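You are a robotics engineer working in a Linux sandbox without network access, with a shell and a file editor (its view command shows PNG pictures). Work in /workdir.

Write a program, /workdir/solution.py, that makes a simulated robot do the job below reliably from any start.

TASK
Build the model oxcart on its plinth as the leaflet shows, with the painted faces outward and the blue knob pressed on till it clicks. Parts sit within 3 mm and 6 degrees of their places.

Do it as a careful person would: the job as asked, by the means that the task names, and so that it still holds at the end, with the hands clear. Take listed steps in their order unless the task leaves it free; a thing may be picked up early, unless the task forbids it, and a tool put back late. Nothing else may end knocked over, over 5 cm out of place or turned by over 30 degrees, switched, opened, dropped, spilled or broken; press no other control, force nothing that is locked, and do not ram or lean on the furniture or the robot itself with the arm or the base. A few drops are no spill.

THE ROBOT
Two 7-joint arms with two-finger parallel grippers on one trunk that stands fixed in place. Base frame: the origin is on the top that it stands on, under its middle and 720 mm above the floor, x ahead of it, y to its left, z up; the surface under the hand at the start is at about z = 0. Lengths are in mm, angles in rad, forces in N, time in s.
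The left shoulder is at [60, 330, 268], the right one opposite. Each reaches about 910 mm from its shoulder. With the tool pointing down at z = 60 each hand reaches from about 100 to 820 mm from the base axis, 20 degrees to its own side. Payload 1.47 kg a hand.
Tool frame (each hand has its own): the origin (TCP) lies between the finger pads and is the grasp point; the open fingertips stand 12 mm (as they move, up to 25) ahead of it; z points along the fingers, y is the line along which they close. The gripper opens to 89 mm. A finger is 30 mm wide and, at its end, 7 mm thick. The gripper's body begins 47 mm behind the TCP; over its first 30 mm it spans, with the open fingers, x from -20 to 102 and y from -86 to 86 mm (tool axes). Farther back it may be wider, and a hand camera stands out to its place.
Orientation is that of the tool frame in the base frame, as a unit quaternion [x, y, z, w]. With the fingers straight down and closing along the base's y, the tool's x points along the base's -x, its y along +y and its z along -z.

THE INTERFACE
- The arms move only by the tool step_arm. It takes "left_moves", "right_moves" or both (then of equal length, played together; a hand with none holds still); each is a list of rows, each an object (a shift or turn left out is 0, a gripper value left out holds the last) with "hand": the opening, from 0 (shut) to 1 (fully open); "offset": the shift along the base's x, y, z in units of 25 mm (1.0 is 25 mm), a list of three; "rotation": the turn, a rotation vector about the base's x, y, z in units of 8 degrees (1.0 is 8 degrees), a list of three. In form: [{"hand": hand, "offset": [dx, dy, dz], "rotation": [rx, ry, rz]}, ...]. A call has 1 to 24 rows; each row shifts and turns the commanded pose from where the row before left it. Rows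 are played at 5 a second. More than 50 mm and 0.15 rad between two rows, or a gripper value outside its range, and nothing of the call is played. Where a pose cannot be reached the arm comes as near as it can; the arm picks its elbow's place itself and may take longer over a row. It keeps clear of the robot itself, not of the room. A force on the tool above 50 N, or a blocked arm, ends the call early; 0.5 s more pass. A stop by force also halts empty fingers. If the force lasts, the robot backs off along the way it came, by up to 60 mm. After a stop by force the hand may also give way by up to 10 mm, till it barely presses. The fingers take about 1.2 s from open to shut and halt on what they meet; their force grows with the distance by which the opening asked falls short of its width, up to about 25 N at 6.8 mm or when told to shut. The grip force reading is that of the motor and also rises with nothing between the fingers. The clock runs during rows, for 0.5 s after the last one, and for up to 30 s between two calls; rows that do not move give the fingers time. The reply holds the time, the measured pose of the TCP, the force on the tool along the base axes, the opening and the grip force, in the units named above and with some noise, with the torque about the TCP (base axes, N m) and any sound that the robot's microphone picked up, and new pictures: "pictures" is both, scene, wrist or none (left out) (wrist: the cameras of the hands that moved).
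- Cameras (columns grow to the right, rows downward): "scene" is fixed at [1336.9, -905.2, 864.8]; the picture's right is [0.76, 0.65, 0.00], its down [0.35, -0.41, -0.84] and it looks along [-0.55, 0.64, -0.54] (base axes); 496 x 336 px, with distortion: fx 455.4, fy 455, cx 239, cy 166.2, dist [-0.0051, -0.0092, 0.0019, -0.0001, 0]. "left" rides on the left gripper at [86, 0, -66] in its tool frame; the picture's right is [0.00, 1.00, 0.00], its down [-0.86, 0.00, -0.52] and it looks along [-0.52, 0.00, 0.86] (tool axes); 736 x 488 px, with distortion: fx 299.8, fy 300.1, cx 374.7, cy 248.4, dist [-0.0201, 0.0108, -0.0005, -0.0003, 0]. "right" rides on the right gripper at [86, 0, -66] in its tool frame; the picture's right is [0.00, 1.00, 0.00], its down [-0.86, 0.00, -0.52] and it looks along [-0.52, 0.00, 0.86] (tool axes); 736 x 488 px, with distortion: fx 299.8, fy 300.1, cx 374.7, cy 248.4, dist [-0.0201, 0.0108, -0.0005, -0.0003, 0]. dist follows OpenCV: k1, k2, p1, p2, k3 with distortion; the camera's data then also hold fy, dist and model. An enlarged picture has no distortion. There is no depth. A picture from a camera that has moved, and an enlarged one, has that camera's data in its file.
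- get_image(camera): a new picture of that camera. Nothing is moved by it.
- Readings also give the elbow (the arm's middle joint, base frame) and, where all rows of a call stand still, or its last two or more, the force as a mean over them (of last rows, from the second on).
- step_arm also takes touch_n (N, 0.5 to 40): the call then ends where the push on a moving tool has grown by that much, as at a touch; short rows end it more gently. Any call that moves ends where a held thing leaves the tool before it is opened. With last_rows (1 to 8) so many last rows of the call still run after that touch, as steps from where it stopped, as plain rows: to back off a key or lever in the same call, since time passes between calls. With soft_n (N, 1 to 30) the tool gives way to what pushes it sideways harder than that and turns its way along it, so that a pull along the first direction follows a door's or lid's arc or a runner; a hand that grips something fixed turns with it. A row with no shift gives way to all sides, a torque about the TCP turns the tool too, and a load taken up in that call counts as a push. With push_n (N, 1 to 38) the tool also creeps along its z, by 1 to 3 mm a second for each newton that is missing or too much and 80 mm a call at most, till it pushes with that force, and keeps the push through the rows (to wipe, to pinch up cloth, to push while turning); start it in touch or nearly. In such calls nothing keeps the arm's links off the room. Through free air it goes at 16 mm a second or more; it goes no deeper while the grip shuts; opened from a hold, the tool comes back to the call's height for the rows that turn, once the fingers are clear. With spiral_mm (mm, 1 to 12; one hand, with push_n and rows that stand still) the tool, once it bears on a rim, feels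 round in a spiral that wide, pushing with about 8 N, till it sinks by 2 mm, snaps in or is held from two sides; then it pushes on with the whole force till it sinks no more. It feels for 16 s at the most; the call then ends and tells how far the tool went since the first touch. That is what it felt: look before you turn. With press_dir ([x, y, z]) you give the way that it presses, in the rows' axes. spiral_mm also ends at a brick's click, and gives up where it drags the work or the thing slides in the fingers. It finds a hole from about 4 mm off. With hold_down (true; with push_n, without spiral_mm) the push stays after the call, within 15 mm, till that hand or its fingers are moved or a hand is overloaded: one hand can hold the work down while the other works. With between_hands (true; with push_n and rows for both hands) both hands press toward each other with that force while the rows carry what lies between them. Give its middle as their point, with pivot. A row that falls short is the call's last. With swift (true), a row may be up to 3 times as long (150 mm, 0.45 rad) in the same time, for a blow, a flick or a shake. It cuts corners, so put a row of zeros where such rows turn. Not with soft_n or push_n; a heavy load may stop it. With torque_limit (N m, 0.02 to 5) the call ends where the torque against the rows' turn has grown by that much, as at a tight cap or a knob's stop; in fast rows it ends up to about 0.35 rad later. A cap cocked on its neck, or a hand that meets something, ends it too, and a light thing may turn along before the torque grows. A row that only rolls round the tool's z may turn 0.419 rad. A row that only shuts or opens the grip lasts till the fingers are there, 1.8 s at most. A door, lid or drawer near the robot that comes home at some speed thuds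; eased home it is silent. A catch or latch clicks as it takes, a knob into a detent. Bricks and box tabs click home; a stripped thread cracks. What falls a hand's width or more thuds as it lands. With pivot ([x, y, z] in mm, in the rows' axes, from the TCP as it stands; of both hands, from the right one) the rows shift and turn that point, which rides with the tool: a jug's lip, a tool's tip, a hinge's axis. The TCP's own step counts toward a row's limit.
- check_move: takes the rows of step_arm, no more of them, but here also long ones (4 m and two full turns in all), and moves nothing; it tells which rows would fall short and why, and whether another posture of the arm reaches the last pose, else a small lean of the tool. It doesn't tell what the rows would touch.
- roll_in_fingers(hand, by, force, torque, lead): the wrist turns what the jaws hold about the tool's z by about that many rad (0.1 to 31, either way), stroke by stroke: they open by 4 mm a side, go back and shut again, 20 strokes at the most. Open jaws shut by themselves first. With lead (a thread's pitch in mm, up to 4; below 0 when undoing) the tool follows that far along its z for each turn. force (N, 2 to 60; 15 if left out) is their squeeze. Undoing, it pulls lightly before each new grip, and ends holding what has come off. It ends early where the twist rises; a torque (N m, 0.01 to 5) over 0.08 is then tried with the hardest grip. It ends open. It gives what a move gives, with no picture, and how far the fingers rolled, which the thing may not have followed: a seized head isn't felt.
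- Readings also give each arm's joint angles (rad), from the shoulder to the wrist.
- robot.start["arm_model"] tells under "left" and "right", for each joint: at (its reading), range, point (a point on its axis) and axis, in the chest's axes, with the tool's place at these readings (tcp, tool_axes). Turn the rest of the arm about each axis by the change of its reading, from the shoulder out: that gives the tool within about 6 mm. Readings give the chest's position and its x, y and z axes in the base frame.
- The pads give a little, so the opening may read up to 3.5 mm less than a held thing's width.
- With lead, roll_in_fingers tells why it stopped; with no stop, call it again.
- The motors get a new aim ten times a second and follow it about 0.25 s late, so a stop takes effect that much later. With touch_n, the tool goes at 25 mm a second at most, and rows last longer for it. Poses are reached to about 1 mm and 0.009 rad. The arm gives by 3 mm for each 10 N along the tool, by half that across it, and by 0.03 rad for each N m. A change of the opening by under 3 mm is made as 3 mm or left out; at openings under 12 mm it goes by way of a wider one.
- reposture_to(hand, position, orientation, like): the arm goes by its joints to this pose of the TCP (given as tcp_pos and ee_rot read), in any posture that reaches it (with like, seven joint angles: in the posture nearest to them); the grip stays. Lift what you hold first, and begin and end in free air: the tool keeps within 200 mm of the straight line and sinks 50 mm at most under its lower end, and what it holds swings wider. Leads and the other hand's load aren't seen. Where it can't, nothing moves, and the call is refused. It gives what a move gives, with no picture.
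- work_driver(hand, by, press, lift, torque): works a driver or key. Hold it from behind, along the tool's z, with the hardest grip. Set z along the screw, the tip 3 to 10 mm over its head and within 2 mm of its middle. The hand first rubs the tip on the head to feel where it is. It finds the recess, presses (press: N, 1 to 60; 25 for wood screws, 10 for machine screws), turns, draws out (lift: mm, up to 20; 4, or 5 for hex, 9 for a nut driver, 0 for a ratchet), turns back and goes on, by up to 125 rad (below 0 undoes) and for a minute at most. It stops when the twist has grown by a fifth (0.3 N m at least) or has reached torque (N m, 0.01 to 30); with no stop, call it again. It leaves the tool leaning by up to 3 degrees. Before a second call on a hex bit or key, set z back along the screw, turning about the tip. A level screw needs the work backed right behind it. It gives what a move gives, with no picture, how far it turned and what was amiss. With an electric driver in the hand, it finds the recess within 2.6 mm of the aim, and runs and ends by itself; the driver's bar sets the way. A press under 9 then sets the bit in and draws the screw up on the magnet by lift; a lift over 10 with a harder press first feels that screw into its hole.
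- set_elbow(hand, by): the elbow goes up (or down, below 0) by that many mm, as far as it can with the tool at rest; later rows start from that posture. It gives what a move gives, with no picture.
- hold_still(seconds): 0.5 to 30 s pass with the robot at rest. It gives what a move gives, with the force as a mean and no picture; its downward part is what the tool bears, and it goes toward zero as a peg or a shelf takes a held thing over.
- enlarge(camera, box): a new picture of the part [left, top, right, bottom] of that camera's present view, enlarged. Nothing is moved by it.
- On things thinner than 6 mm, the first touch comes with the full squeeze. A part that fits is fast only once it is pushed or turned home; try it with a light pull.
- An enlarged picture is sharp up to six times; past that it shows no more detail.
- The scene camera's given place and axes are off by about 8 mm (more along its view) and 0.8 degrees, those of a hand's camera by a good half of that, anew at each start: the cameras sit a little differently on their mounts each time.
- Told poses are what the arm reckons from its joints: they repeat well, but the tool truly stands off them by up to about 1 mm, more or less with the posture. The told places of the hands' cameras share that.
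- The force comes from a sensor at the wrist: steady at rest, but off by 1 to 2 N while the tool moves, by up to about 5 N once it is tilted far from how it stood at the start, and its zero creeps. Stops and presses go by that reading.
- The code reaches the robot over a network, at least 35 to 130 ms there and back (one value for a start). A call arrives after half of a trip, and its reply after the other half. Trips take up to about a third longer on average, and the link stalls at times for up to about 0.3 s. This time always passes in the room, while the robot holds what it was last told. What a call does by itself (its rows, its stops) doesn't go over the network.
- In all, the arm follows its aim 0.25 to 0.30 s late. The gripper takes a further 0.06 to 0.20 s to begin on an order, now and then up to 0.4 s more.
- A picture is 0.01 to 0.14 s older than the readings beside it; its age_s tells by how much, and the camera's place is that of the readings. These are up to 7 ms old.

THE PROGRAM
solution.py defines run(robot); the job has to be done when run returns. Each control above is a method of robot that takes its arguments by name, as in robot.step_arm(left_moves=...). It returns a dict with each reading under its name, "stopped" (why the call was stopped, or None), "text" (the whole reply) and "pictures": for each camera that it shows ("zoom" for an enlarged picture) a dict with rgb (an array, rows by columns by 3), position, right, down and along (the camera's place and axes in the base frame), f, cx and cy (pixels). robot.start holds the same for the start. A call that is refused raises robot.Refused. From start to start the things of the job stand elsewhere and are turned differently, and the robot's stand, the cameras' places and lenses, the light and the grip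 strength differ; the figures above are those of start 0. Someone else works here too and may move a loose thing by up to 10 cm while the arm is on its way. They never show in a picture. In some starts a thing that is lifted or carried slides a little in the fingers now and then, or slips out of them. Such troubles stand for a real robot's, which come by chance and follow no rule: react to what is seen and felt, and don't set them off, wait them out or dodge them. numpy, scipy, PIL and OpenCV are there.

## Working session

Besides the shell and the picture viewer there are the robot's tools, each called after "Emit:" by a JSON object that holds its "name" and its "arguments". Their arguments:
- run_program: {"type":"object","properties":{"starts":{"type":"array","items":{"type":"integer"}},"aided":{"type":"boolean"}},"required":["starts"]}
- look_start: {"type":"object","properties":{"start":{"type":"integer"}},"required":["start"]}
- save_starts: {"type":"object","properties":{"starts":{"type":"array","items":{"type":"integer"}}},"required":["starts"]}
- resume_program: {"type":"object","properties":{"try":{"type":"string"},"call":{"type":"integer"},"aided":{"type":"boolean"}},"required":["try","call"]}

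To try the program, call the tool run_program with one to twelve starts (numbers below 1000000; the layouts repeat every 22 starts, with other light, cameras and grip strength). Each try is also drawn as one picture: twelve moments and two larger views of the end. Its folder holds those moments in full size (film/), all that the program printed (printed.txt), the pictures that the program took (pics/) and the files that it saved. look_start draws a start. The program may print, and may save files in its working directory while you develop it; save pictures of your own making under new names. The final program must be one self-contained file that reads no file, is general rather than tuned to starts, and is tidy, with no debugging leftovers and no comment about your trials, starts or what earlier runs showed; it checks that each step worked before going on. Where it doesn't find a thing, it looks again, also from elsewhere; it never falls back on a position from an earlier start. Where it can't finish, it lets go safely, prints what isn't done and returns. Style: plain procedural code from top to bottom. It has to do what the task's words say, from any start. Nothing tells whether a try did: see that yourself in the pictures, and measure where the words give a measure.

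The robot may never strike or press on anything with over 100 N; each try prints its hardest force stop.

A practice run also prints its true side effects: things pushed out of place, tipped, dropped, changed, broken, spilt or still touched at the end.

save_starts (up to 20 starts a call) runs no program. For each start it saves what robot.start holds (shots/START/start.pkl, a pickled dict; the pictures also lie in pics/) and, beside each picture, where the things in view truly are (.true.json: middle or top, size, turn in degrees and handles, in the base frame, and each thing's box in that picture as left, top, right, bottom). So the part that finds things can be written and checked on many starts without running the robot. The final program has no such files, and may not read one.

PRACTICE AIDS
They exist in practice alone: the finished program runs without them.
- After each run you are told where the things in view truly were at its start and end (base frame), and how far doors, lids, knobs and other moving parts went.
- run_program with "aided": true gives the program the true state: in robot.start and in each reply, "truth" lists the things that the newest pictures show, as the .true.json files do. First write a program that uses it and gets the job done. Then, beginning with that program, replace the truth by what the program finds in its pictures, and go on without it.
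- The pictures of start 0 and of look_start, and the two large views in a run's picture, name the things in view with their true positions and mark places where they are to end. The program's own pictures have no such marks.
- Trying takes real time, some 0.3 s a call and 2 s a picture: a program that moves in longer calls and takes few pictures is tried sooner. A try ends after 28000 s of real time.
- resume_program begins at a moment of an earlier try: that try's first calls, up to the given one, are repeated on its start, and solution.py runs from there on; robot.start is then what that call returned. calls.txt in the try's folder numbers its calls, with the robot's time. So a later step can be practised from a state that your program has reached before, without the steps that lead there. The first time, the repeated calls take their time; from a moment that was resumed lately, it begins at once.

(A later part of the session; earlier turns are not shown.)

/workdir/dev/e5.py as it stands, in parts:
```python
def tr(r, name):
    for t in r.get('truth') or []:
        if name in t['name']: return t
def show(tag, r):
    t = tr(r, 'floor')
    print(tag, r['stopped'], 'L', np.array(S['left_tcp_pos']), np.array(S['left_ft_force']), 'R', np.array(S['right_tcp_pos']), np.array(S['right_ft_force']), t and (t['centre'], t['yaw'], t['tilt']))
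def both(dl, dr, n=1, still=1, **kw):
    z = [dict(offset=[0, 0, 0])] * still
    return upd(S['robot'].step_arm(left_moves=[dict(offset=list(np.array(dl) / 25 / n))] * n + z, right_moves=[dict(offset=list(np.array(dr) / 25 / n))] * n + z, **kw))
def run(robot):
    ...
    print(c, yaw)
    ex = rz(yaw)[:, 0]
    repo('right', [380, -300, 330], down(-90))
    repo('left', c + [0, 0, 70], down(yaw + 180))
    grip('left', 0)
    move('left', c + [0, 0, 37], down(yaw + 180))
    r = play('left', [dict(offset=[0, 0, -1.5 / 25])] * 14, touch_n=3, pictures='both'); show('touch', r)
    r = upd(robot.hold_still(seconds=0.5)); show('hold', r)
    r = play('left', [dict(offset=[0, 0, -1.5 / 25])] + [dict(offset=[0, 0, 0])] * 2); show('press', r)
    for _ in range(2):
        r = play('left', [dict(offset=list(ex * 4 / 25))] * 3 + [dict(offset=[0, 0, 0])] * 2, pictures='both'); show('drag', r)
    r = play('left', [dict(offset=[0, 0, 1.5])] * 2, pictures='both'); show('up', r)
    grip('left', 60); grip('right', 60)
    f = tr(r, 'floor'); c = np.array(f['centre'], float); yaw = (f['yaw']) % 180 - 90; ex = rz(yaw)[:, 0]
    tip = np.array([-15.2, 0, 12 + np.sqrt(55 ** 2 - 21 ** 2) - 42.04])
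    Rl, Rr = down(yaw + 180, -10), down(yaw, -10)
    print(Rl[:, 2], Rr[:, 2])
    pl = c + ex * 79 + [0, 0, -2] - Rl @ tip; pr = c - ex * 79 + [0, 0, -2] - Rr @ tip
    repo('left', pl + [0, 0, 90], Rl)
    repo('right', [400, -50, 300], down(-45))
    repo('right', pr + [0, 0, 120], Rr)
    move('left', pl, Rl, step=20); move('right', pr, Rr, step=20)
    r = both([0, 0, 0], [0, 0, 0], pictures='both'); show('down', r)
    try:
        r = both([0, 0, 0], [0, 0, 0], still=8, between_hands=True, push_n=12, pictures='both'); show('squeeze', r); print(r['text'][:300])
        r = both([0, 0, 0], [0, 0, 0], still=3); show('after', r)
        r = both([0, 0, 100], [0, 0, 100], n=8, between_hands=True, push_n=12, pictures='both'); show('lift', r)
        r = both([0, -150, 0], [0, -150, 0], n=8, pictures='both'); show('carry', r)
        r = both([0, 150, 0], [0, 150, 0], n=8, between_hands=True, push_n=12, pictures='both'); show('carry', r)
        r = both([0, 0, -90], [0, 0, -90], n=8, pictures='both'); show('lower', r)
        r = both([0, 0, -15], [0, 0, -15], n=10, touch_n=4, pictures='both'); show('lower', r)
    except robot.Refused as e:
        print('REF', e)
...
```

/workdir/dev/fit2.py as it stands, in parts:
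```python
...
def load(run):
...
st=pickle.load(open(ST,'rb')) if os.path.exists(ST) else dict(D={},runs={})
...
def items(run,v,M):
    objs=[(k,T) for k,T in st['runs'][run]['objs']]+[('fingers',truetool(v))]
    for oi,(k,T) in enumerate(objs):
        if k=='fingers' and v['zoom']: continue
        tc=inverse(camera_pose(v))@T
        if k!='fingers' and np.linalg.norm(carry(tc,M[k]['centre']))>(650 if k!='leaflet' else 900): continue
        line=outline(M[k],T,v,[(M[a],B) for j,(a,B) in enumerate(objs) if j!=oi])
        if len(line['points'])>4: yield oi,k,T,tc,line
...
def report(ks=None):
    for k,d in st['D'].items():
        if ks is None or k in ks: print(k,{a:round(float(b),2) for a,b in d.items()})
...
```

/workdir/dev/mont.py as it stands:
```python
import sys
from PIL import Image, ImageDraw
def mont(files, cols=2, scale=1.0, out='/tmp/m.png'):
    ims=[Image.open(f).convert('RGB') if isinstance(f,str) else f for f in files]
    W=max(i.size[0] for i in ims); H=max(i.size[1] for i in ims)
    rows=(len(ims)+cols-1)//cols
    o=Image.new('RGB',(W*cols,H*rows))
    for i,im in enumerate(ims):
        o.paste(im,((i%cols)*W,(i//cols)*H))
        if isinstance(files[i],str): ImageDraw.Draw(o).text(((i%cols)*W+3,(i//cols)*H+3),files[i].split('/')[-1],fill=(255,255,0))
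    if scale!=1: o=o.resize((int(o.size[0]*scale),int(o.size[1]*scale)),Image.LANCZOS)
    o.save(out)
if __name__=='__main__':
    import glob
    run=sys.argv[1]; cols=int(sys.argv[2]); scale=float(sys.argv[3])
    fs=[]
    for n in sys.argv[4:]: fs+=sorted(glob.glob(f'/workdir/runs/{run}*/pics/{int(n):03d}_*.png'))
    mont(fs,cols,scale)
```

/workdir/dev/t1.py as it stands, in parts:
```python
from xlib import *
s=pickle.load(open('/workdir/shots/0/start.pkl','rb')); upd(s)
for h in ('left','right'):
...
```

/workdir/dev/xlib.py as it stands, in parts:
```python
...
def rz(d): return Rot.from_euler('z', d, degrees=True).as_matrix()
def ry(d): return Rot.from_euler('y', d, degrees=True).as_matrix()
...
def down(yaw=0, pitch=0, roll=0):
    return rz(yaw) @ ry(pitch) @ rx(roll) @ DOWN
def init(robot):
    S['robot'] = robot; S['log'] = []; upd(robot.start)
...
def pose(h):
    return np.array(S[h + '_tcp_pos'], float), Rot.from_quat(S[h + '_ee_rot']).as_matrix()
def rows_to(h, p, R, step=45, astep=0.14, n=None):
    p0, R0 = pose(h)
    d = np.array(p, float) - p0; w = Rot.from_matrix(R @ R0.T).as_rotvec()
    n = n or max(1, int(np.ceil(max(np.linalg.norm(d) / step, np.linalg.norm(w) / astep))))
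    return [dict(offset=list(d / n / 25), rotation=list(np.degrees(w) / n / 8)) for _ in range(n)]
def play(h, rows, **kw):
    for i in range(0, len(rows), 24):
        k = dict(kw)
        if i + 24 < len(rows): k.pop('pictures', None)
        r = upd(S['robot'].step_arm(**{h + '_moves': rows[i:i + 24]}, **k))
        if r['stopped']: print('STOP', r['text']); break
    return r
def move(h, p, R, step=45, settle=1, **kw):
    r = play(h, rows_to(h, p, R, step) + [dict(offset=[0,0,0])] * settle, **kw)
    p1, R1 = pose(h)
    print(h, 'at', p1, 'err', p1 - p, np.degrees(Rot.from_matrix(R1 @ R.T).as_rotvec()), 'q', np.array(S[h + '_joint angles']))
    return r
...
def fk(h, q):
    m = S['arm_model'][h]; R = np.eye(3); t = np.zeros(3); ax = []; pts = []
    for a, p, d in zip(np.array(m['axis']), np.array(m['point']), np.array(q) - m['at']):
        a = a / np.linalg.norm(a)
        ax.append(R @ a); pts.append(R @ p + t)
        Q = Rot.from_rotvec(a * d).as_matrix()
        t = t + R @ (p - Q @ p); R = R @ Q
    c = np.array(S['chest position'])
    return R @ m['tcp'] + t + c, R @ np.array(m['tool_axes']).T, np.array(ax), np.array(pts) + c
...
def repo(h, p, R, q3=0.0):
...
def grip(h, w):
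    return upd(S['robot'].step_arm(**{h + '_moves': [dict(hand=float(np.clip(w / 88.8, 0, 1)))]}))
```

View /tmp/m.png

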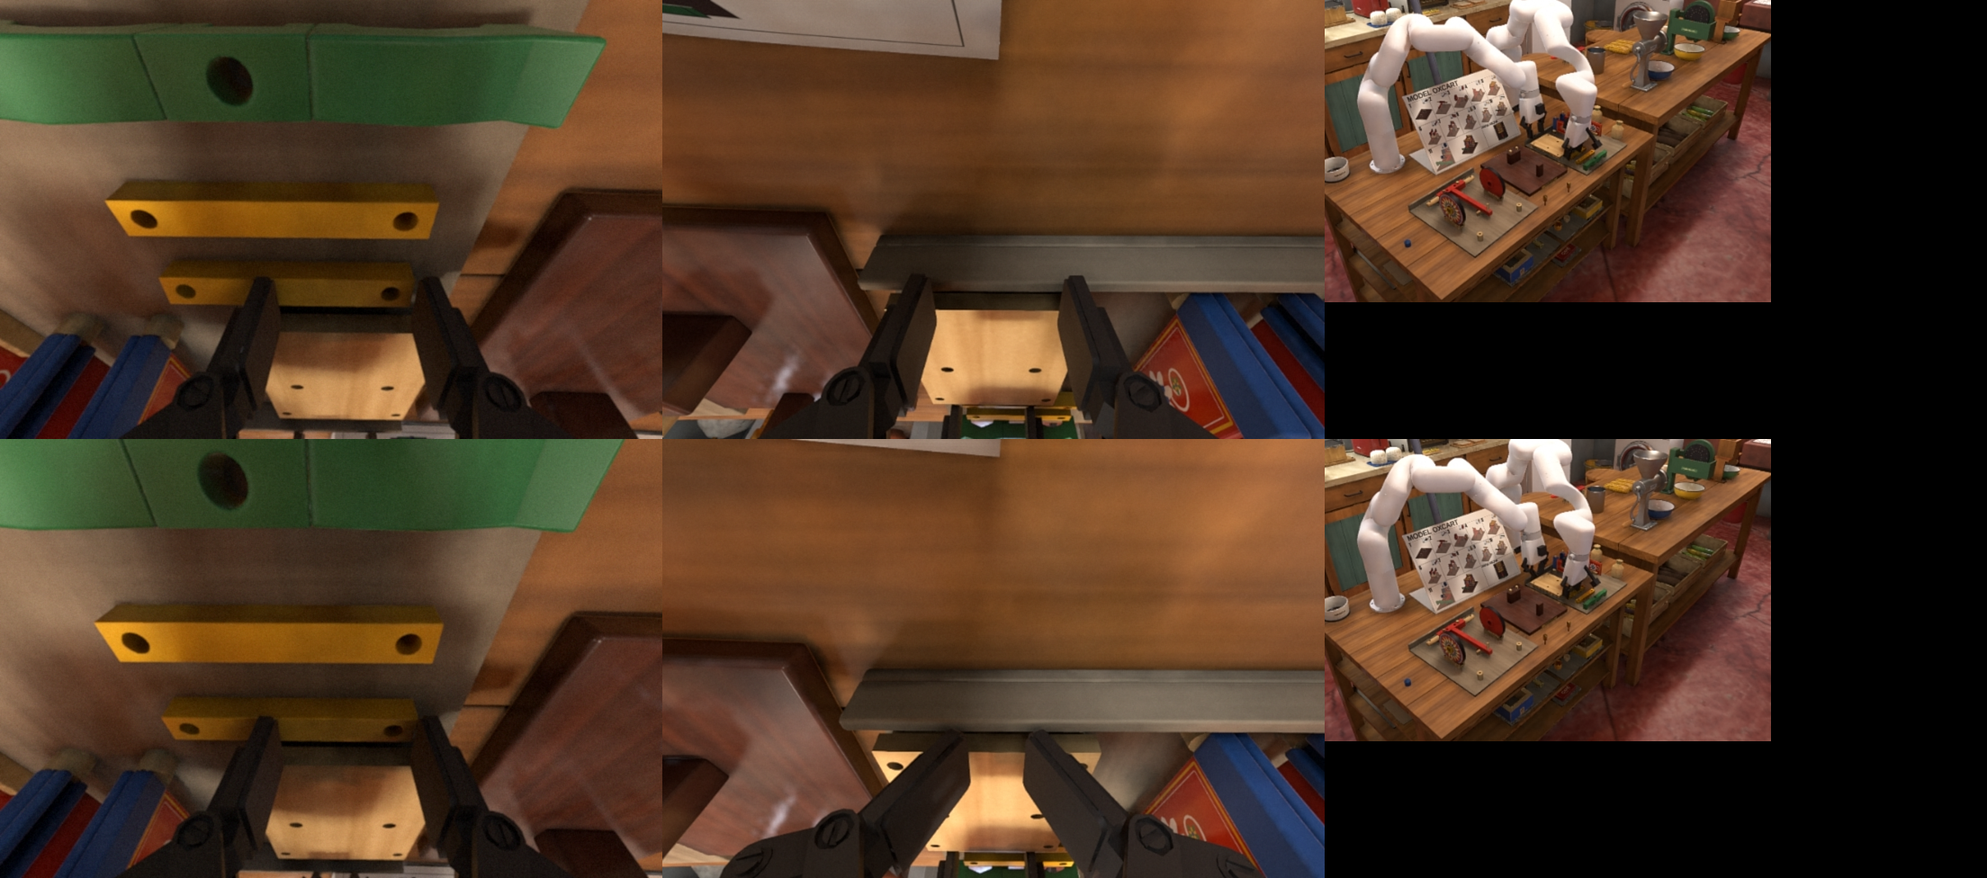

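```bash
cd /workdir/dev && grep -E "^(hold|press|drag|up)" ../runs/007_start0/printed.txt | cut -c1-200; python - <<'EOF'
s=open('e5.py').read()
a=s.index("    grip('left', 60)"); b=s.index("    r = both([0, 0, 0], [0, 0, 0], pictures='both')")
s=s[:a]+'''    grip('right', 0)
    f = tr(r, 'floor'); c = np.array(f['centre'], float); yaw = (f['yaw']) % 180 - 90; ex = rz(yaw)[:, 0]
    tip = np.array([0, 0, 24.3])
    Rl, Rr = rz(yaw) @ ry(3) @ down(90), rz(yaw) @ ry(-3) @ down(-90)
    pl = c + ex * 85.5 + [0, 0, 0] - Rl @ tip; pr = c - ex * 85 + [0, 0, -1] - Rr @ tip
    repo('left', pl + [0, 0, 90], Rl)
    repo('right', [400, -50, 300], down(-90))
    repo('right', pr + [0, 0, 120], Rr)
    move('left', pl + [0, 0, 20], Rl, step=20); move('right', pr + [0, 0, 20], Rr, step=20)
    move('left', pl, Rl, step=5); move('right', pr, Rr, step=5)
'''+s[b:]
s=s.replace("for _ in range(2):\n        r = play('left', [dict(offset=list(ex * 4 / 25))] * 3","for _ in range(2):\n        r = play('left', [dict(offset=list(ex * 4 / 25))] * 3").replace("-1.5 / 25])] + [dict","-2.5 / 25])] + [dict").replace("; print(r['text'][:300])","").replace("print(tag, r['stopped'],","print(tag, (r['stopped'] or '')[:70],")
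open('e5.py','w').write(s)
x=open('xlib.py').read().replace("print('STOP', r['text'])","print('STOP', r['stopped'])")
open('xlib.py','w').write(x)
EOF
cat xlib.py e5.py > ../solution.py
```

```text
hold None L [447.  160.7  50.2] [-0.3 -0.3  0.2] R [ 380.2 -299.9  329.7] [0.2 0.1 0.3] ([447.0, 161.0, 21.0], 90.0, 0)
press None L [447.2 160.6  50.1] [-0.4 -0.2  2.6] R [ 380.2 -299.9  329.7] [0.2 0.1 0.3] ([447.0, 161.0, 21.0], 90.0, 0)
drag None L [458.7 160.6  50. ] [-1.1 -0.5  3.4] R [ 380.2 -299.9  329.8] [0.2 0.2 0.3] ([459.0, 161.0, 21.0], 90.0, 0)
drag None L [470.1 161.   50.2] [-2.9 -0.3  3.9] R [ 380.2 -299.9  329.8] [0.1 0.2 0.4] ([463.0, 161.0, 21.0], 90.0, 0)
up None L [470.3 161.9 123.8] [-0.3 -0.1 -0.1] R [ 380.2 -299.8  329.7] [0.2 0.  0.3] ([463.0, 161.0, 21.0], 90.0, 0)
```

Emit:
{"name": "run_program", "arguments": {"starts": [0], "aided": true}}

```text
start 0: the program ran to its end; ended at 56 s after 28 calls; force stops 0; side effects: none; picture: runs/008_start0/film.png
truly, at the start (base frame, mm): dark plinth middle [472.0, -18.0, 37.0], turned 88.0 degrees; red chassis middle [488.0, -289.0, 40.0], turned 92.0 degrees; painted wheel middle [513.0, -373.0, 63.0], turned -178.0 degrees; brass linchpin middle [664.0, -118.0, 21.0], turned -145.0 degrees; painted wheel middle [507.0, -202.0, 63.0], turned 2.0 degrees; brass linchpin middle [678.0, -12.0, 21.0], turned -22.0 degrees; cart floor middle [447.0, 161.0, 21.0], turned 90.0 degrees; painted cart side middle [450.0, 268.0, 50.0], turned -90.0 degrees; painted cart side middle [450.0, 313.0, 50.0], turned 90.0 degrees; painted end gate middle [414.0, 363.0, 37.0], turned -180.0 degrees; painted end gate middle [514.0, 364.0, 37.0], turned -180.0 degrees; little coffee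 sack middle [454.0, 473.0, 37.0], turned -59.0 degrees; little coffee sack middle [603.0, 411.0, 40.0], turned -154.0 degrees; yellow tie bar middle [561.0, 186.0, 14.0], turned 90.0 degrees; yellow tie bar middle [603.0, 186.0, 14.0], turned 90.0 degrees; green yoke middle [648.0, 186.0, 20.0], turned 90.0 degrees
truly, at the end (base frame, mm): dark plinth middle [472.0, -18.0, 37.0], turned 88.0 degrees; red chassis middle [488.0, -289.0, 40.0], turned 92.0 degrees; painted wheel middle [513.0, -373.0, 63.0], turned -178.0 degrees; brass linchpin middle [664.0, -118.0, 21.0], turned -145.0 degrees; painted wheel middle [507.0, -202.0, 63.0], turned 2.0 degrees; brass linchpin middle [678.0, -12.0, 21.0], turned -22.0 degrees; cart floor middle [462.0, 160.0, 21.0], turned 89.0 degrees; painted cart side middle [450.0, 268.0, 50.0], turned -90.0 degrees; painted cart side middle [449.0, 313.0, 50.0], turned 90.0 degrees; painted end gate middle [414.0, 363.0, 37.0], turned -180.0 degrees; painted end gate middle [514.0, 364.0, 37.0], turned -180.0 degrees; little coffee sack middle [454.0, 473.0, 37.0], turned -59.0 degrees; little coffee sack middle [603.0, 411.0, 40.0], turned -154.0 degrees; yellow tie bar middle [578.0, 275.0, 14.0], turned 89.0 degrees; yellow tie bar middle [603.0, 186.0, 14.0], turned 90.0 degrees; green yoke middle [648.0, 186.0, 20.0], turned 90.0 degrees
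], 90.0, 0)
drag  L [458.8 160.5  50. ] [-2.3 -0.1  5.3] R [ 380.1 -299.9  329.8] [0.2 0.2 0.3] ([459.0, 160.0, 21.0], 90.0, 0)
drag  L [469.8 160.1  50.2] [-4.  -0.4  6.2] R [ 380.2 -299.9  329.8] [0.2 0.1 0.2] ([462.0, 160.0, 21.0], 89.0, 0)
up  L [470.6 161.2 122.6] [-0.3 -0.1  0. ] R [ 380.2 -299.8  329.7] [0.2 0.  0.3] ([462.0, 160.0, 21.0], 89.0, 0)
left repo [548.9 158.6 135.7] err [0.14 0.11 0.43] [-0.1  -0.    0.19] dq [ 0.04 -0.   -0.04 -0.    0.02  0.   -0.01] q [ 0.33  0.3   0.    1.93  0.02  0.96 -1.27] dt 2.7 None
right repo [399.8 -51.1 300.6] err [-0.2 -1.1  0.6] [-0.    0.16 -0.  ] dq [-0.01 -0.    0.01 -0.    0.    0.01 -0.  ] q [ 0.69 -0.13  0.    1.98 -0.    1.29 -0.88] dt 2.4 None
right repo [375.7 160.5 163.8] err [-0.04 -1.01 -0.47] [ 0.03 -0.08 -0.22] dq [-0.03 -0.    0.03  0.01 -0.01 -0.    0.01] q [ 1.02  0.42  0.    1.68 -0.05  1.02 -0.51] dt 1.6 None
left at [548.9 159.4  64.8] err [ 0.14  0.91 -0.47] [-0.03 -0.08 -0.22] q [ 0.05  0.43  0.3   1.99 -0.15  0.8  -1.16]
right at [375.4 162.7  64.4] err [-0.34  1.19  0.13] [-0.06  0.16  0.19] q [ 0.98  0.56  0.04  1.76 -0.09  0.79 -0.48]
left at [548.6 157.8  45.2] err [-0.16 -0.69 -0.07] [-0.03 -0.08 -0.22] q [ 0.06  0.47  0.29  1.99 -0.17  0.75 -1.14]
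right at [375.1 162.7  47.1] err [-0.64  1.19  2.83] [0.02 0.24 0.35] q [ 0.98  0.59  0.04  1.77 -0.09  0.75 -0.48]
down  L [548.6 157.8  45.3] [-0.4 -0.2 -0.2] R [375.2 162.7  47. ] [-1.6 -0.9  5.2] ([462.0, 160.0, 21.0], 89.0, 0)
squeeze  L [541.7 158.8  48.1] [ 9.7 -0.6 -0.3] R [379.4 164.8  47. ] [-13.3  -3.5   9.5] ([461.0, 161.0, 22.0], 89.0, 1)
after  L [541.7 158.8  48.1] [ 9.8 -0.5 -0.5] R [379.4 164.9  47. ] [-13.3  -3.6   9.4] ([461.0, 161.0, 22.0], 89.0, 1)
lift  L [540.4 158.8 148.9] [12.8 -0.4  0.2] R [379.1 165.1 141. ] [-13.4   0.2  -1.2] ([460.0, 161.0, 119.0], 89.0, 4)
carry  L [542.    9.7 148.7] [13.8 -0.7  0.5] R [380.6  12.1 140.1] [-14.2   0.8  -1.3] ([462.0, 10.0, 119.0], 90.0, 4)
carry  L [540.7 159.1 148. ] [11.2 -0.4  0. ] R [378.4 164.  141. ] [-11.4   0.   -0.9] ([460.0, 160.0, 119.0], 89.0, 3)
lower  L [541.3 158.5  59.1] [10.1 -0.4  0.2] R [379.  163.9  51.9] [-10.5   0.5  -0.7] ([460.0, 160.0, 30.0], 89.0, 3)
lower stopped in row 6 (right hand): the force on the tool changed by as muc L [543.3 158.8  53.8] [ 3.1 -0.1 -0.5] R [379.4 164.4  47. ] [ 0.  -0.6  0.5] ([462.0, 161.0, 25.0], 89.0, 3)
end  L [547.4 158.6 133.4] [-0.2 -0.1 -0.3] R [373.4 164.1 127. ] [0.  0.1 0.1] ([462.0, 160.0, 21.0], 89.0, 0)
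```

```bash
cd /workdir/dev; python - <<'EOF'
import pickle
from PIL import Image
from mont import mont
L=pickle.load(open('/workdir/runs/008_start0/log.pkl','rb'))
mont([Image.fromarray(L[i]['pics'][c]['rgb']) for i in (5,7,8) for c in ('left','right')],2,1.2)
EOF
```

```text
(no output)
```

View /tmp/m.png

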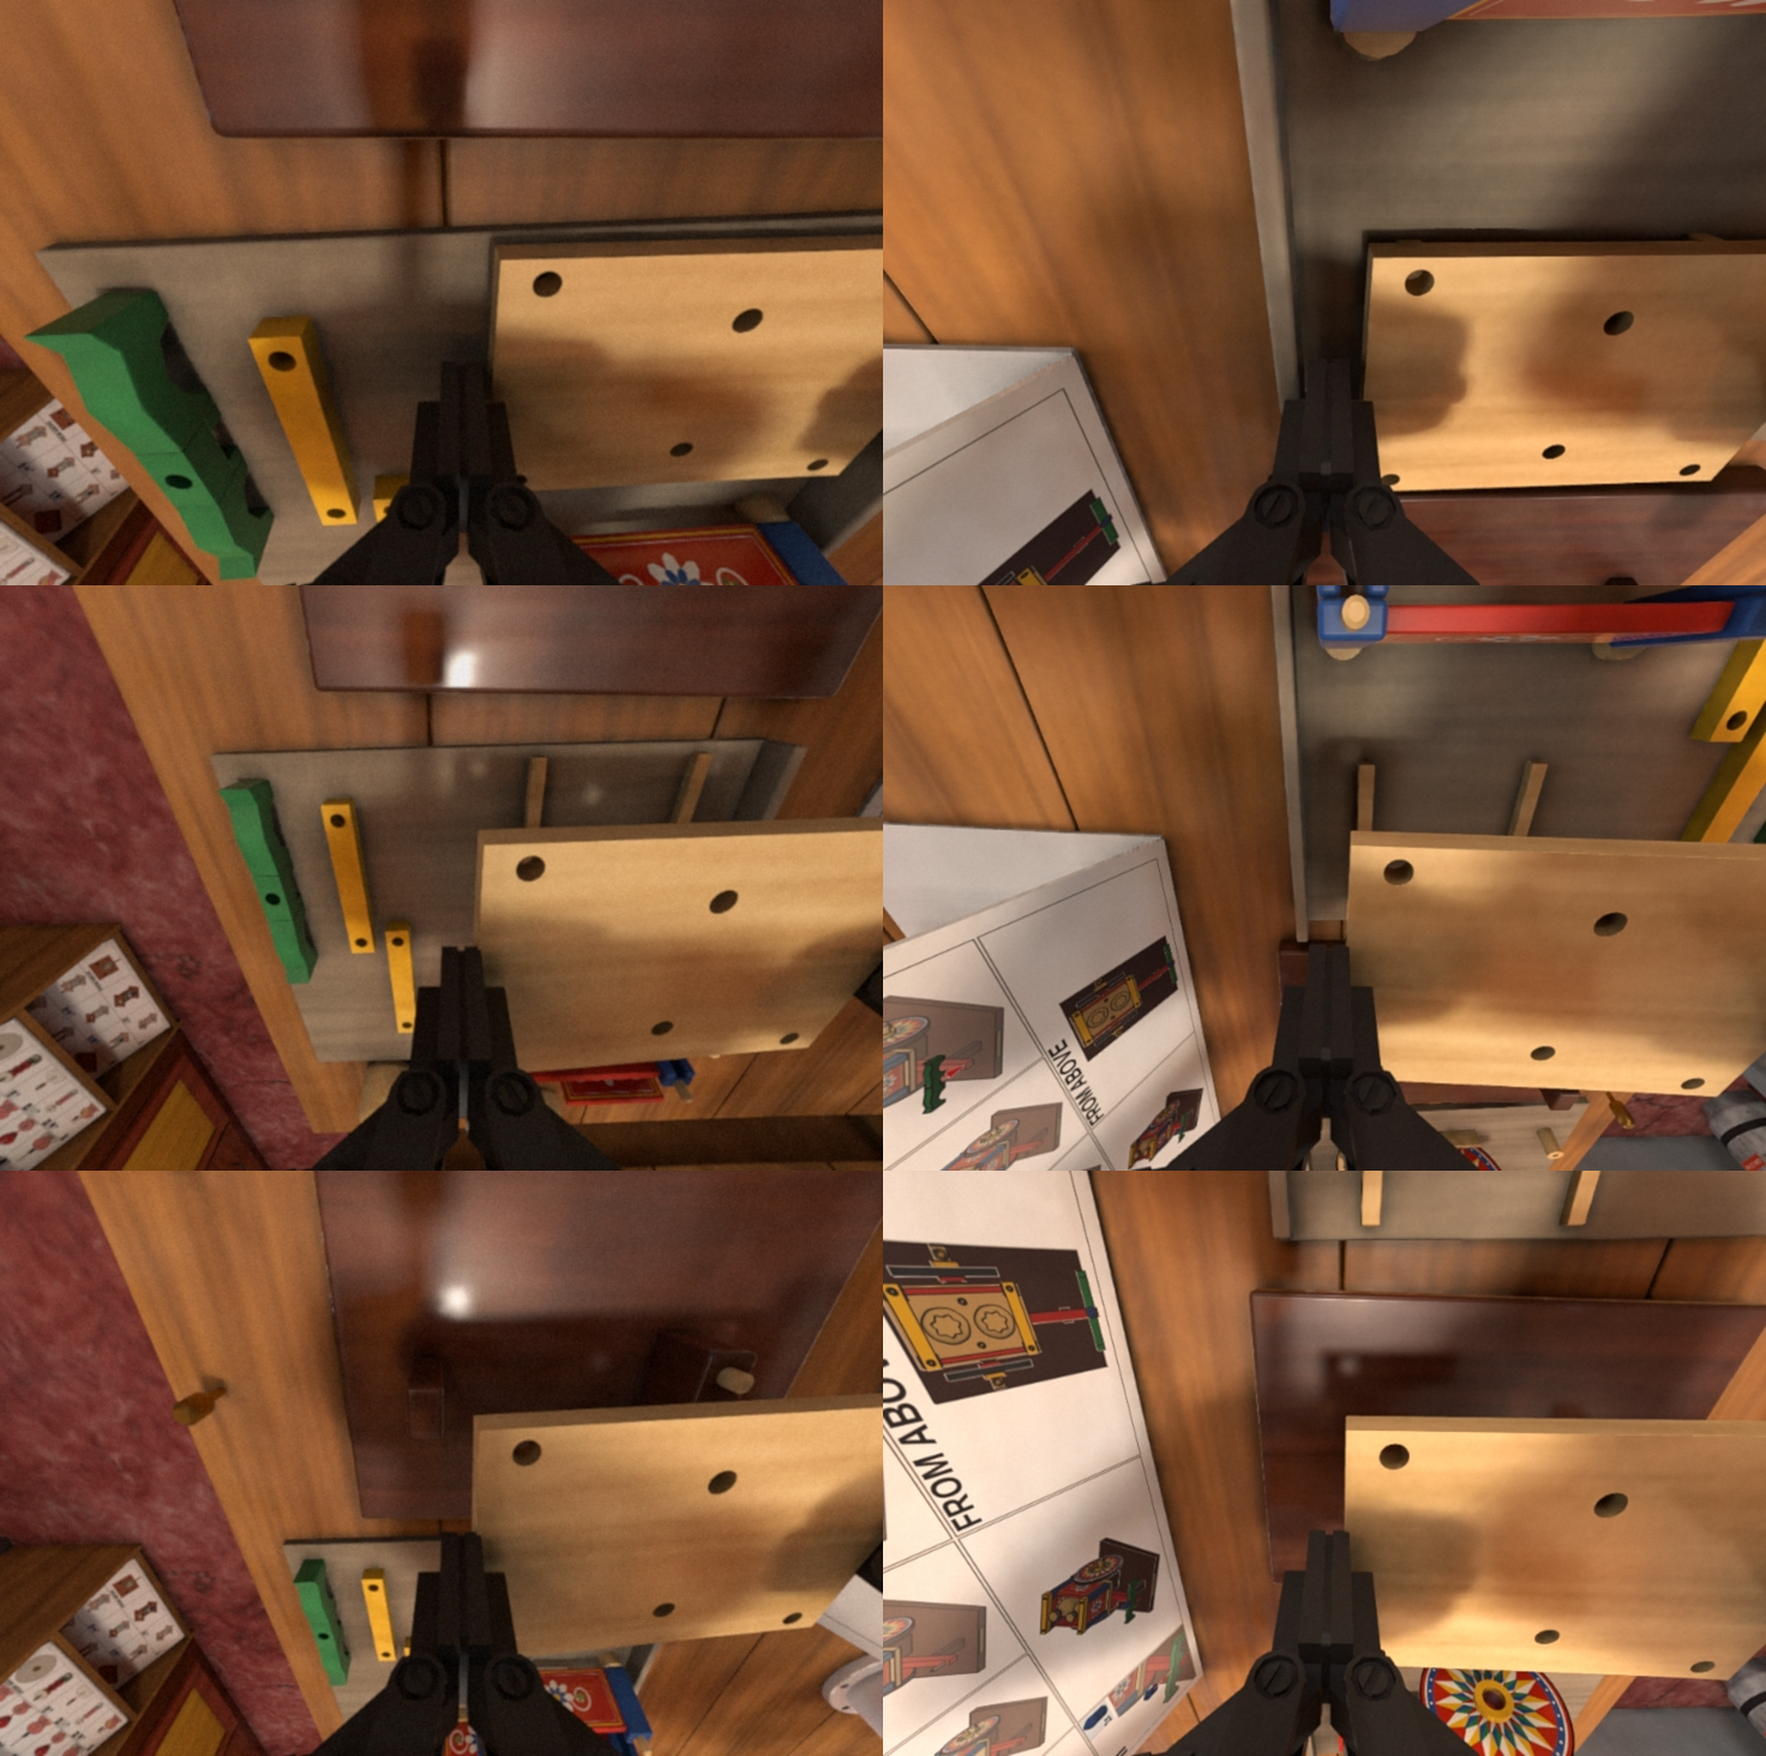

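```bash
cd /workdir/runs/008_start0; ls; tail -15 calls.txt | cut -c1-250; cat pics/0*_right.json | head -c 600
```

```text
calls.txt
film
film.png
log.pkl
pics
printed.txt
solution.py
14 27.4 s reposture_to
15 29.5 s step_arm
16 32.2 s step_arm
17 33.9 s step_arm
18 35.8 s step_arm
19 36.8 s step_arm
20 39.4 s step_arm
21 40.9 s step_arm
22 43.3 s step_arm
23 45.9 s step_arm
24 48.4 s step_arm
25 50.9 s step_arm
26 52.8 s step_arm
27 53.9 s step_arm
28 55.6 s step_arm
{"position": [374.9, -41.1, 408.3], "right": [0.0012, 1.0, 0.0005], "down": [0.8562, -0.0013, 0.5167], "along": [0.5167, -0.0002, -0.8562], "f": 299.8, "cx": 374.7, "cy": 248.4, "fy": 300.1, "dist": [-0.0201, 0.0108, -0.0005, -0.0003, 0], "model": "radial", "age_s": 0.035}{"position": [373.6, 249.7, 113.5], "right": [0.9988, -0.0139, 0.0463], "down": [-0.0359, -0.8556, 0.5163], "along": [0.0324, -0.5174, -0.8551], "f": 299.8, "cx": 374.7, "cy": 248.4, "fy": 300.1, "dist": [-0.0201, 0.0108, -0.0005, -0.0003, 0], "model": "radial", "age_s": 0.018}{"position": [378.2, 251.7, 113.0], "right": [0.9
```

```bash
cd /workdir/dev && cat > e6.py <<'EOF'
def run(robot):
    import builtins
    init(robot)
    f = [t for t in robot.start['truth'] if 'plinth' in t['name']][0]; c = np.array(f['centre'], float); yaw = f['yaw'] - 90
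    ex, ey = rz(yaw)[:, 0], rz(yaw)[:, 1]; c[2] = 0
    face = c + ex * 89.7 + [0, 0, 66.3]
    repo('right', [380, -300, 330], down(-90))
    R = down(yaw + 90); out = []
    repo('left', face + ex * 30 + [0, 0, 60], R); grip('left', 0)
    for side, depths in ((0, (3, 5, 7, 9, 11, 13, 16, 20, 25, 30, 36, 42, 48)), (22.5, (4, 9, 16, 25, 36, 48))):
        last = 8
        for d in depths:
            p = face + ex * (last + 9) + ey * side + [0, 0, 24.3 - d]
            play('left', rows_to('left', p, R) + [dict(offset=[0, 0, 0])] * 2)
            r = play('left', [dict(offset=list(-ex / 25))] * 14, touch_n=1.5)
            q = pose('left')[0] - face; last = q @ ex
            out.append((side, round(24.3 - q[2], 1), round(last, 1), bool(r['stopped'])))
            play('left', [dict(offset=list(ex * 9 / 25))])
        play('left', [dict(offset=[0, 0, 1.2])] * 2)
    print(out)
EOF
sed "s/print('STOP', r\['stopped'\]); //" xlib.py | cat - e6.py > ../solution.py
```

```text
(no output)
```

Emit:
{"name": "run_program", "arguments": {"starts": [0], "aided": true}}

```text
start 0: the program ran to its end; ended at 104 s after 62 calls; force stops 0; side effects: none; picture: runs/009_start0/film.png
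truly, at the start (base frame, mm): dark plinth middle [472.0, -18.0, 37.0], turned 88.0 degrees; red chassis middle [488.0, -289.0, 40.0], turned 92.0 degrees; painted wheel middle [513.0, -373.0, 63.0], turned -178.0 degrees; brass linchpin middle [664.0, -118.0, 21.0], turned -145.0 degrees; painted wheel middle [507.0, -202.0, 63.0], turned 2.0 degrees; brass linchpin middle [678.0, -12.0, 21.0], turned -22.0 degrees; cart floor middle [447.0, 161.0, 21.0], turned 90.0 degrees; painted cart side middle [450.0, 268.0, 50.0], turned -90.0 degrees; painted cart side middle [450.0, 313.0, 50.0], turned 90.0 degrees; painted end gate middle [414.0, 363.0, 37.0], turned -180.0 degrees; painted end gate middle [514.0, 364.0, 37.0], turned -180.0 degrees; little coffee sack middle [454.0, 473.0, 37.0], turned -59.0 degrees; little coffee sack middle [603.0, 411.0, 40.0], turned -154.0 degrees; yellow tie bar middle [561.0, 186.0, 14.0], turned 90.0 degrees; yellow tie bar middle [603.0, 186.0, 14.0], turned 90.0 degrees; green yoke middle [648.0, 186.0, 20.0], turned 90.0 degrees
truly, at the end (base frame, mm): dark plinth middle [469.0, -18.0, 37.0], turned 88.0 degrees; red chassis middle [488.0, -289.0, 40.0], turned 92.0 degrees; painted wheel middle [513.0, -373.0, 63.0], turned -178.0 degrees; brass linchpin middle [664.0, -118.0, 21.0], turned -145.0 degrees; painted wheel middle [507.0, -202.0, 63.0], turned 2.0 degrees; brass linchpin middle [678.0, -12.0, 21.0], turned -22.0 degrees; cart floor middle [447.0, 161.0, 21.0], turned 90.0 degrees; painted cart side middle [450.0, 268.0, 50.0], turned -90.0 degrees; painted cart side middle [450.0, 313.0, 50.0], turned 90.0 degrees; painted end gate middle [414.0, 363.0, 37.0], turned -180.0 degrees; painted end gate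 middle [514.0, 364.0, 37.0], turned -180.0 degrees; little coffee sack middle [454.0, 473.0, 37.0], turned -59.0 degrees; little coffee sack middle [603.0, 411.0, 40.0], turned -154.0 degrees; yellow tie bar middle [561.0, 186.0, 14.0], turned 90.0 degrees; yellow tie bar middle [603.0, 186.0, 14.0], turned 90.0 degrees; green yoke middle [648.0, 186.0, 20.0], turned 90.0 degrees
right repo [ 379.9 -300.2  329.6] err [-0.1 -0.2 -0.4] [-0.    0.16 -0.16] dq [ 0.01  0.   -0.01 -0.   -0.    0.    0.01] q [ 0.09 -0.54  0.    2.24 -0.    1.43 -1.48] dt 2.2 None
left repo [591.9 -22.4 125.3] err [ 0.27 -0.22 -1.  ] [0.   0.16 0.22] dq [-0.01  0.    0.02 -0.   -0.01  0.    0.01] q [ 0.58  0.67  0.    1.39 -0.    1.08 -1.02] dt 2.6 None
[(0, np.float64(3.1), np.float64(7.0), True), (0, np.float64(5.6), np.float64(6.4), True), (0, np.float64(7.5), np.float64(10.4), True), (0, np.float64(8.2), np.float64(13.0), True), (0, np.float64(10.7), np.float64(12.7), True), (0, np.float64(13.3), np.float64(12.7), True), (0, np.float64(15.7), np.float64(12.6), True), (0, np.float64(19.9), np.float64(12.2), True), (0, np.float64(24.7), np.float64(12.0), True), (0, np.float64(30.1), np.float64(11.9), True), (0, np.float64(35.5), np.float64(11.8), True), (0, np.float64(40.8), np.float64(13.0), True), (0, np.float64(46.1), np.float64(18.5), True), (22.5, np.float64(3.9), np.float64(5.1), True), (22.5, np.float64(9.4), np.float64(4.9), True), (22.5, np.float64(15.2), np.float64(4.9), True), (22.5, np.float64(25.2), np.float64(4.9), True), (22.5, np.float64(35.4), np.float64(4.7), True), (22.5, np.float64(47.7), np.float64(14.0), True)]
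```

```bash
cd /workdir/dev
python - <<'EOF'
from fit2 import *
report()
print(list(st['runs']))
for r in st['runs']: print(r,{h:m*[1,1,1,1e3,1e3,1e3] for h,m in st['runs'][r]['mount'].items()})
import json
print(json.dumps(pickle.load(open('/workdir/shots/0/start.pkl','rb'))['arm_model']))
EOF
```

```text
plinth {'L': 129.84, 'W': 99.98, 'h': 15.43, 'b': 3.19, 'bx': -50.04, 'bl': 10.69, 'bw': 25.59, 'bz': 60.81, 'py': 16.02, 'pr': 4.09, 'pz': 72.84, 'pc': 1.66, 'qx': 82.07, 'ql': 7.67, 'qw': 11.87, 'qz': 66.3, 'qb': 1.67}
chassis {'a': 11.04, 'b': 53.85, 'z': 10.87, 'ar': 8.02, 'ae': 99.16, 'ac': 2.09, 'hy': 15.99, 'hr': 4.08, 'py': 30.02, 'pr': 4.02, 'pz': 20.57, 'pc': 1.53, 'ly': 87.09, 'lr': 2.44, 'tw': 8.05, 't0': -4.43, 't1': 10.58, 'te': 187.99, 'tb': 1.62, 'kx': 176.15, 'kr': 3.99, 'kz': 36.09, 'kc': 1.56}
wheel {'R': 54.79, 't': 5.7, 'fr': 53.57, 'ir': 14.01, 'ih': 11.55, 'orr': 13.92, 'oh': 12.53, 'br': 8.3}
pin {'r': 2.33, 's': 19.6, 'c0': 1.67, 'R': 6.37, 'c1': 3.02, 'H': 40.4, 'rt': 4.01, 'rb': 5.45}
floor {'L': 75.16, 'W': 52.14, 'h': 9.87, 'hx': 61.99, 'hy': 44.47, 'hr': 3.57, 'my': 29.99, 'mr': 3.94}
side {'L': 52.0, 't': 3.82, 'h': 51.34, 'pe': 71.69, 'pw': 4.99, 'ph': 57.27, 'rd': 10.16, 'r0': 58.56, 'r1': 65.53, 'rh': 56.86, 'gx': 62.02, 'gr': 3.61, 'gz': 69.39, 'gc': 1.39, 'bz': -9.5, 'b': 1.29, 'rb': 1.34}
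gate {'L': 38.73, 't': 3.19, 'h': 56.84, 'b': 1.76}
bar {'L': 53.9, 'W': 8.0, 'h': 11.41, 'hy': 44.47, 'hr': 3.84}
knob {'r': 9.08, 'h': 15.11, 'H': 20.59, 'rt': 4.01}
yoke {'t': 7.7, 'n': 8.91, 'nz': 7.56, 'cz': 21.58, 'c': 16.69, 'y1': 23.84, 'y2': 27.92, 'z2': 7.71, 'y3': 40.01, 'z3': 11.75, 'y4': 51.99, 'z4': 7.76, 'y5': 56.2, 'y6': 65.63, 'y7': 67.73, 'z7': 25.08, 'y8': 57.84, 'z8': 20.51, 'z9': 24.38, 'hr': 4.29}
sack {'r0': 18.93, 'z1': 6.38, 'r1': 23.97, 'z2': 43.35, 'r2': 23.95, 'z3': 48.6, 'r3': 21.12, 'z4': 60.14, 'r4': 9.44, 'rr': 9.95, 'rz': 61.58, 'H': 73.95, 'rt': 14.68, 'rn': 8.99}
fingers {'px': 14.86, 'pt': 1.59, 'bx': 15.24, 't': 12.59, 'b': 7.69, 'k': 13.85, 'kz': 12.9, 'kx': 7.5, 'h': 44.51, 'p': 2.31}
ltray {'x0': -86.69, 'x1': 223.12, 'y0': -53.99, 'y1': 226.0, 'h': 7.86, 'b': 0.7, 'rx': -79.76, 'rz': 29.42, 'railx': 45.71, 'raily': 45.23, 'sx': 3.34, 'sy': 105.69, 'sy2': 155.82, 'sr': 9.41, 'sz': 19.92, 'gx': -31.59, 'gx2': 68.4, 'gy': 203.79, 'gl': 25.12, 'gw': 9.6, 'gh': 19.68}
rtray {'x0': -47.25, 'x1': 262.94, 'y0': -140.08, 'y1': 140.03, 'h': 7.67, 'b': 1.25, 'rx': -40.16, 'rz': 29.45, 'wx': 112.3, 'wy': 85.03, 'wl': 35.62, 'ww': 12.21, 'wh': 23.48, 'sx': 228.14, 'sy': 85.06, 'sr': 8.42, 'sz': 31.81, 'tx': 144.04, 'tl': 4.11, 'tw': 19.97, 'tz': 21.56}
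leaflet {'W': 210.2, 'H': 294.92, 't': 3.98}
['004', '005']
004 {'right': array([  1.67,  -3.83,   1.77,   4.67,  -7.27, -12.28]), 'left': array([-3.01, -4.76,  0.83, -1.42, -4.69, -2.98])}
005 {'right': array([  1.8,  -3.5,   1.5,   4. ,  -7. , -12.2]), 'left': array([-2.97,  0.68, -2.01,  2.63, -1.77, -1.65])}
{"left": {"at": [1.32889, -0.67981, -0.82711, 2.13122, -0.48189, 1.51844, -2.48605], "range": [[-3.05433, 3.05433], [-2.02458, 2.05949], [-3.05433, 3.05433], [-0.05236, 3.15905], [-3.05433, 3.05433], [-1.65806, 3.10669], [-3.05433, 3.05433]], "point": [[60.0, 330.0, 0.0], [60.0, 330.0, 0.0], [15.9, 508.8, 227.9], [60.0, 491.3, 250.2], [356.1, 309.3, 300.7], [356.1, 309.3, 300.7], [416.3, 263.1, 203.7]], "axis": [[0.0, 0.0, -1.0], [0.9709, 0.2396, 0.0], [0.1506, -0.6104, -0.7776], [0.5202, 0.7179, -0.4627], [-0.7921, 0.6081, 0.0529], [0.6089, 0.7932, 0.0001], [0.0004, -0.0004, 1.0]], "slides": [false, false, false, false, false, false, false], "tcp": [416.3, 263.1, 53.9], "tool_axes": [[-1.0, -0.0008, 0.0004], [-0.0008, 1.0, 0.0004], [-0.0004, 0.0004, -1.0]]}, "right": {"at": [0.49777, 0.05323, 0.13038, 1.65195, -0.00698, 1.43623, -2.51275], "range": [[-3.05433, 3.05433], [-2.02458, 2.05949], [-3.05433, 3.05433], [-0.05236, 3.15905], [-3.05433, 3.05433], [-1.65806, 3.10669], [-3.05433, 3.05433]], "point": [[60.0, -330.0, 0.0], [60.0, -330.0, 0.0], [73.7, -322.6, 292.6], [116.1, -291.7, 289.9], [399.3, -86.4, 320.9], [399.3, -86.4, 320.9], [460.8, -41.7, 224.0]], "axis": [[0.0, 0.0, 1.0], [-0.4774, 0.8787, 0.0], [0.0467, 0.0254, 0.9986], [-0.5875, 0.8092, 0.0069], [0.8014, 0.583, -0.1336], [-0.5882, 0.8087, 0.0001], [0.0004, 0.0004, -1.0]], "slides": [false, false, false, false, false, false, false], "tcp": [460.8, -41.6, 74.2], "tool_axes": [[-1.0, -0.0001, -0.0004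], [-0.0001, 1.0, 0.0004], [0.0004, 0.0004, -1.0]]}}
```

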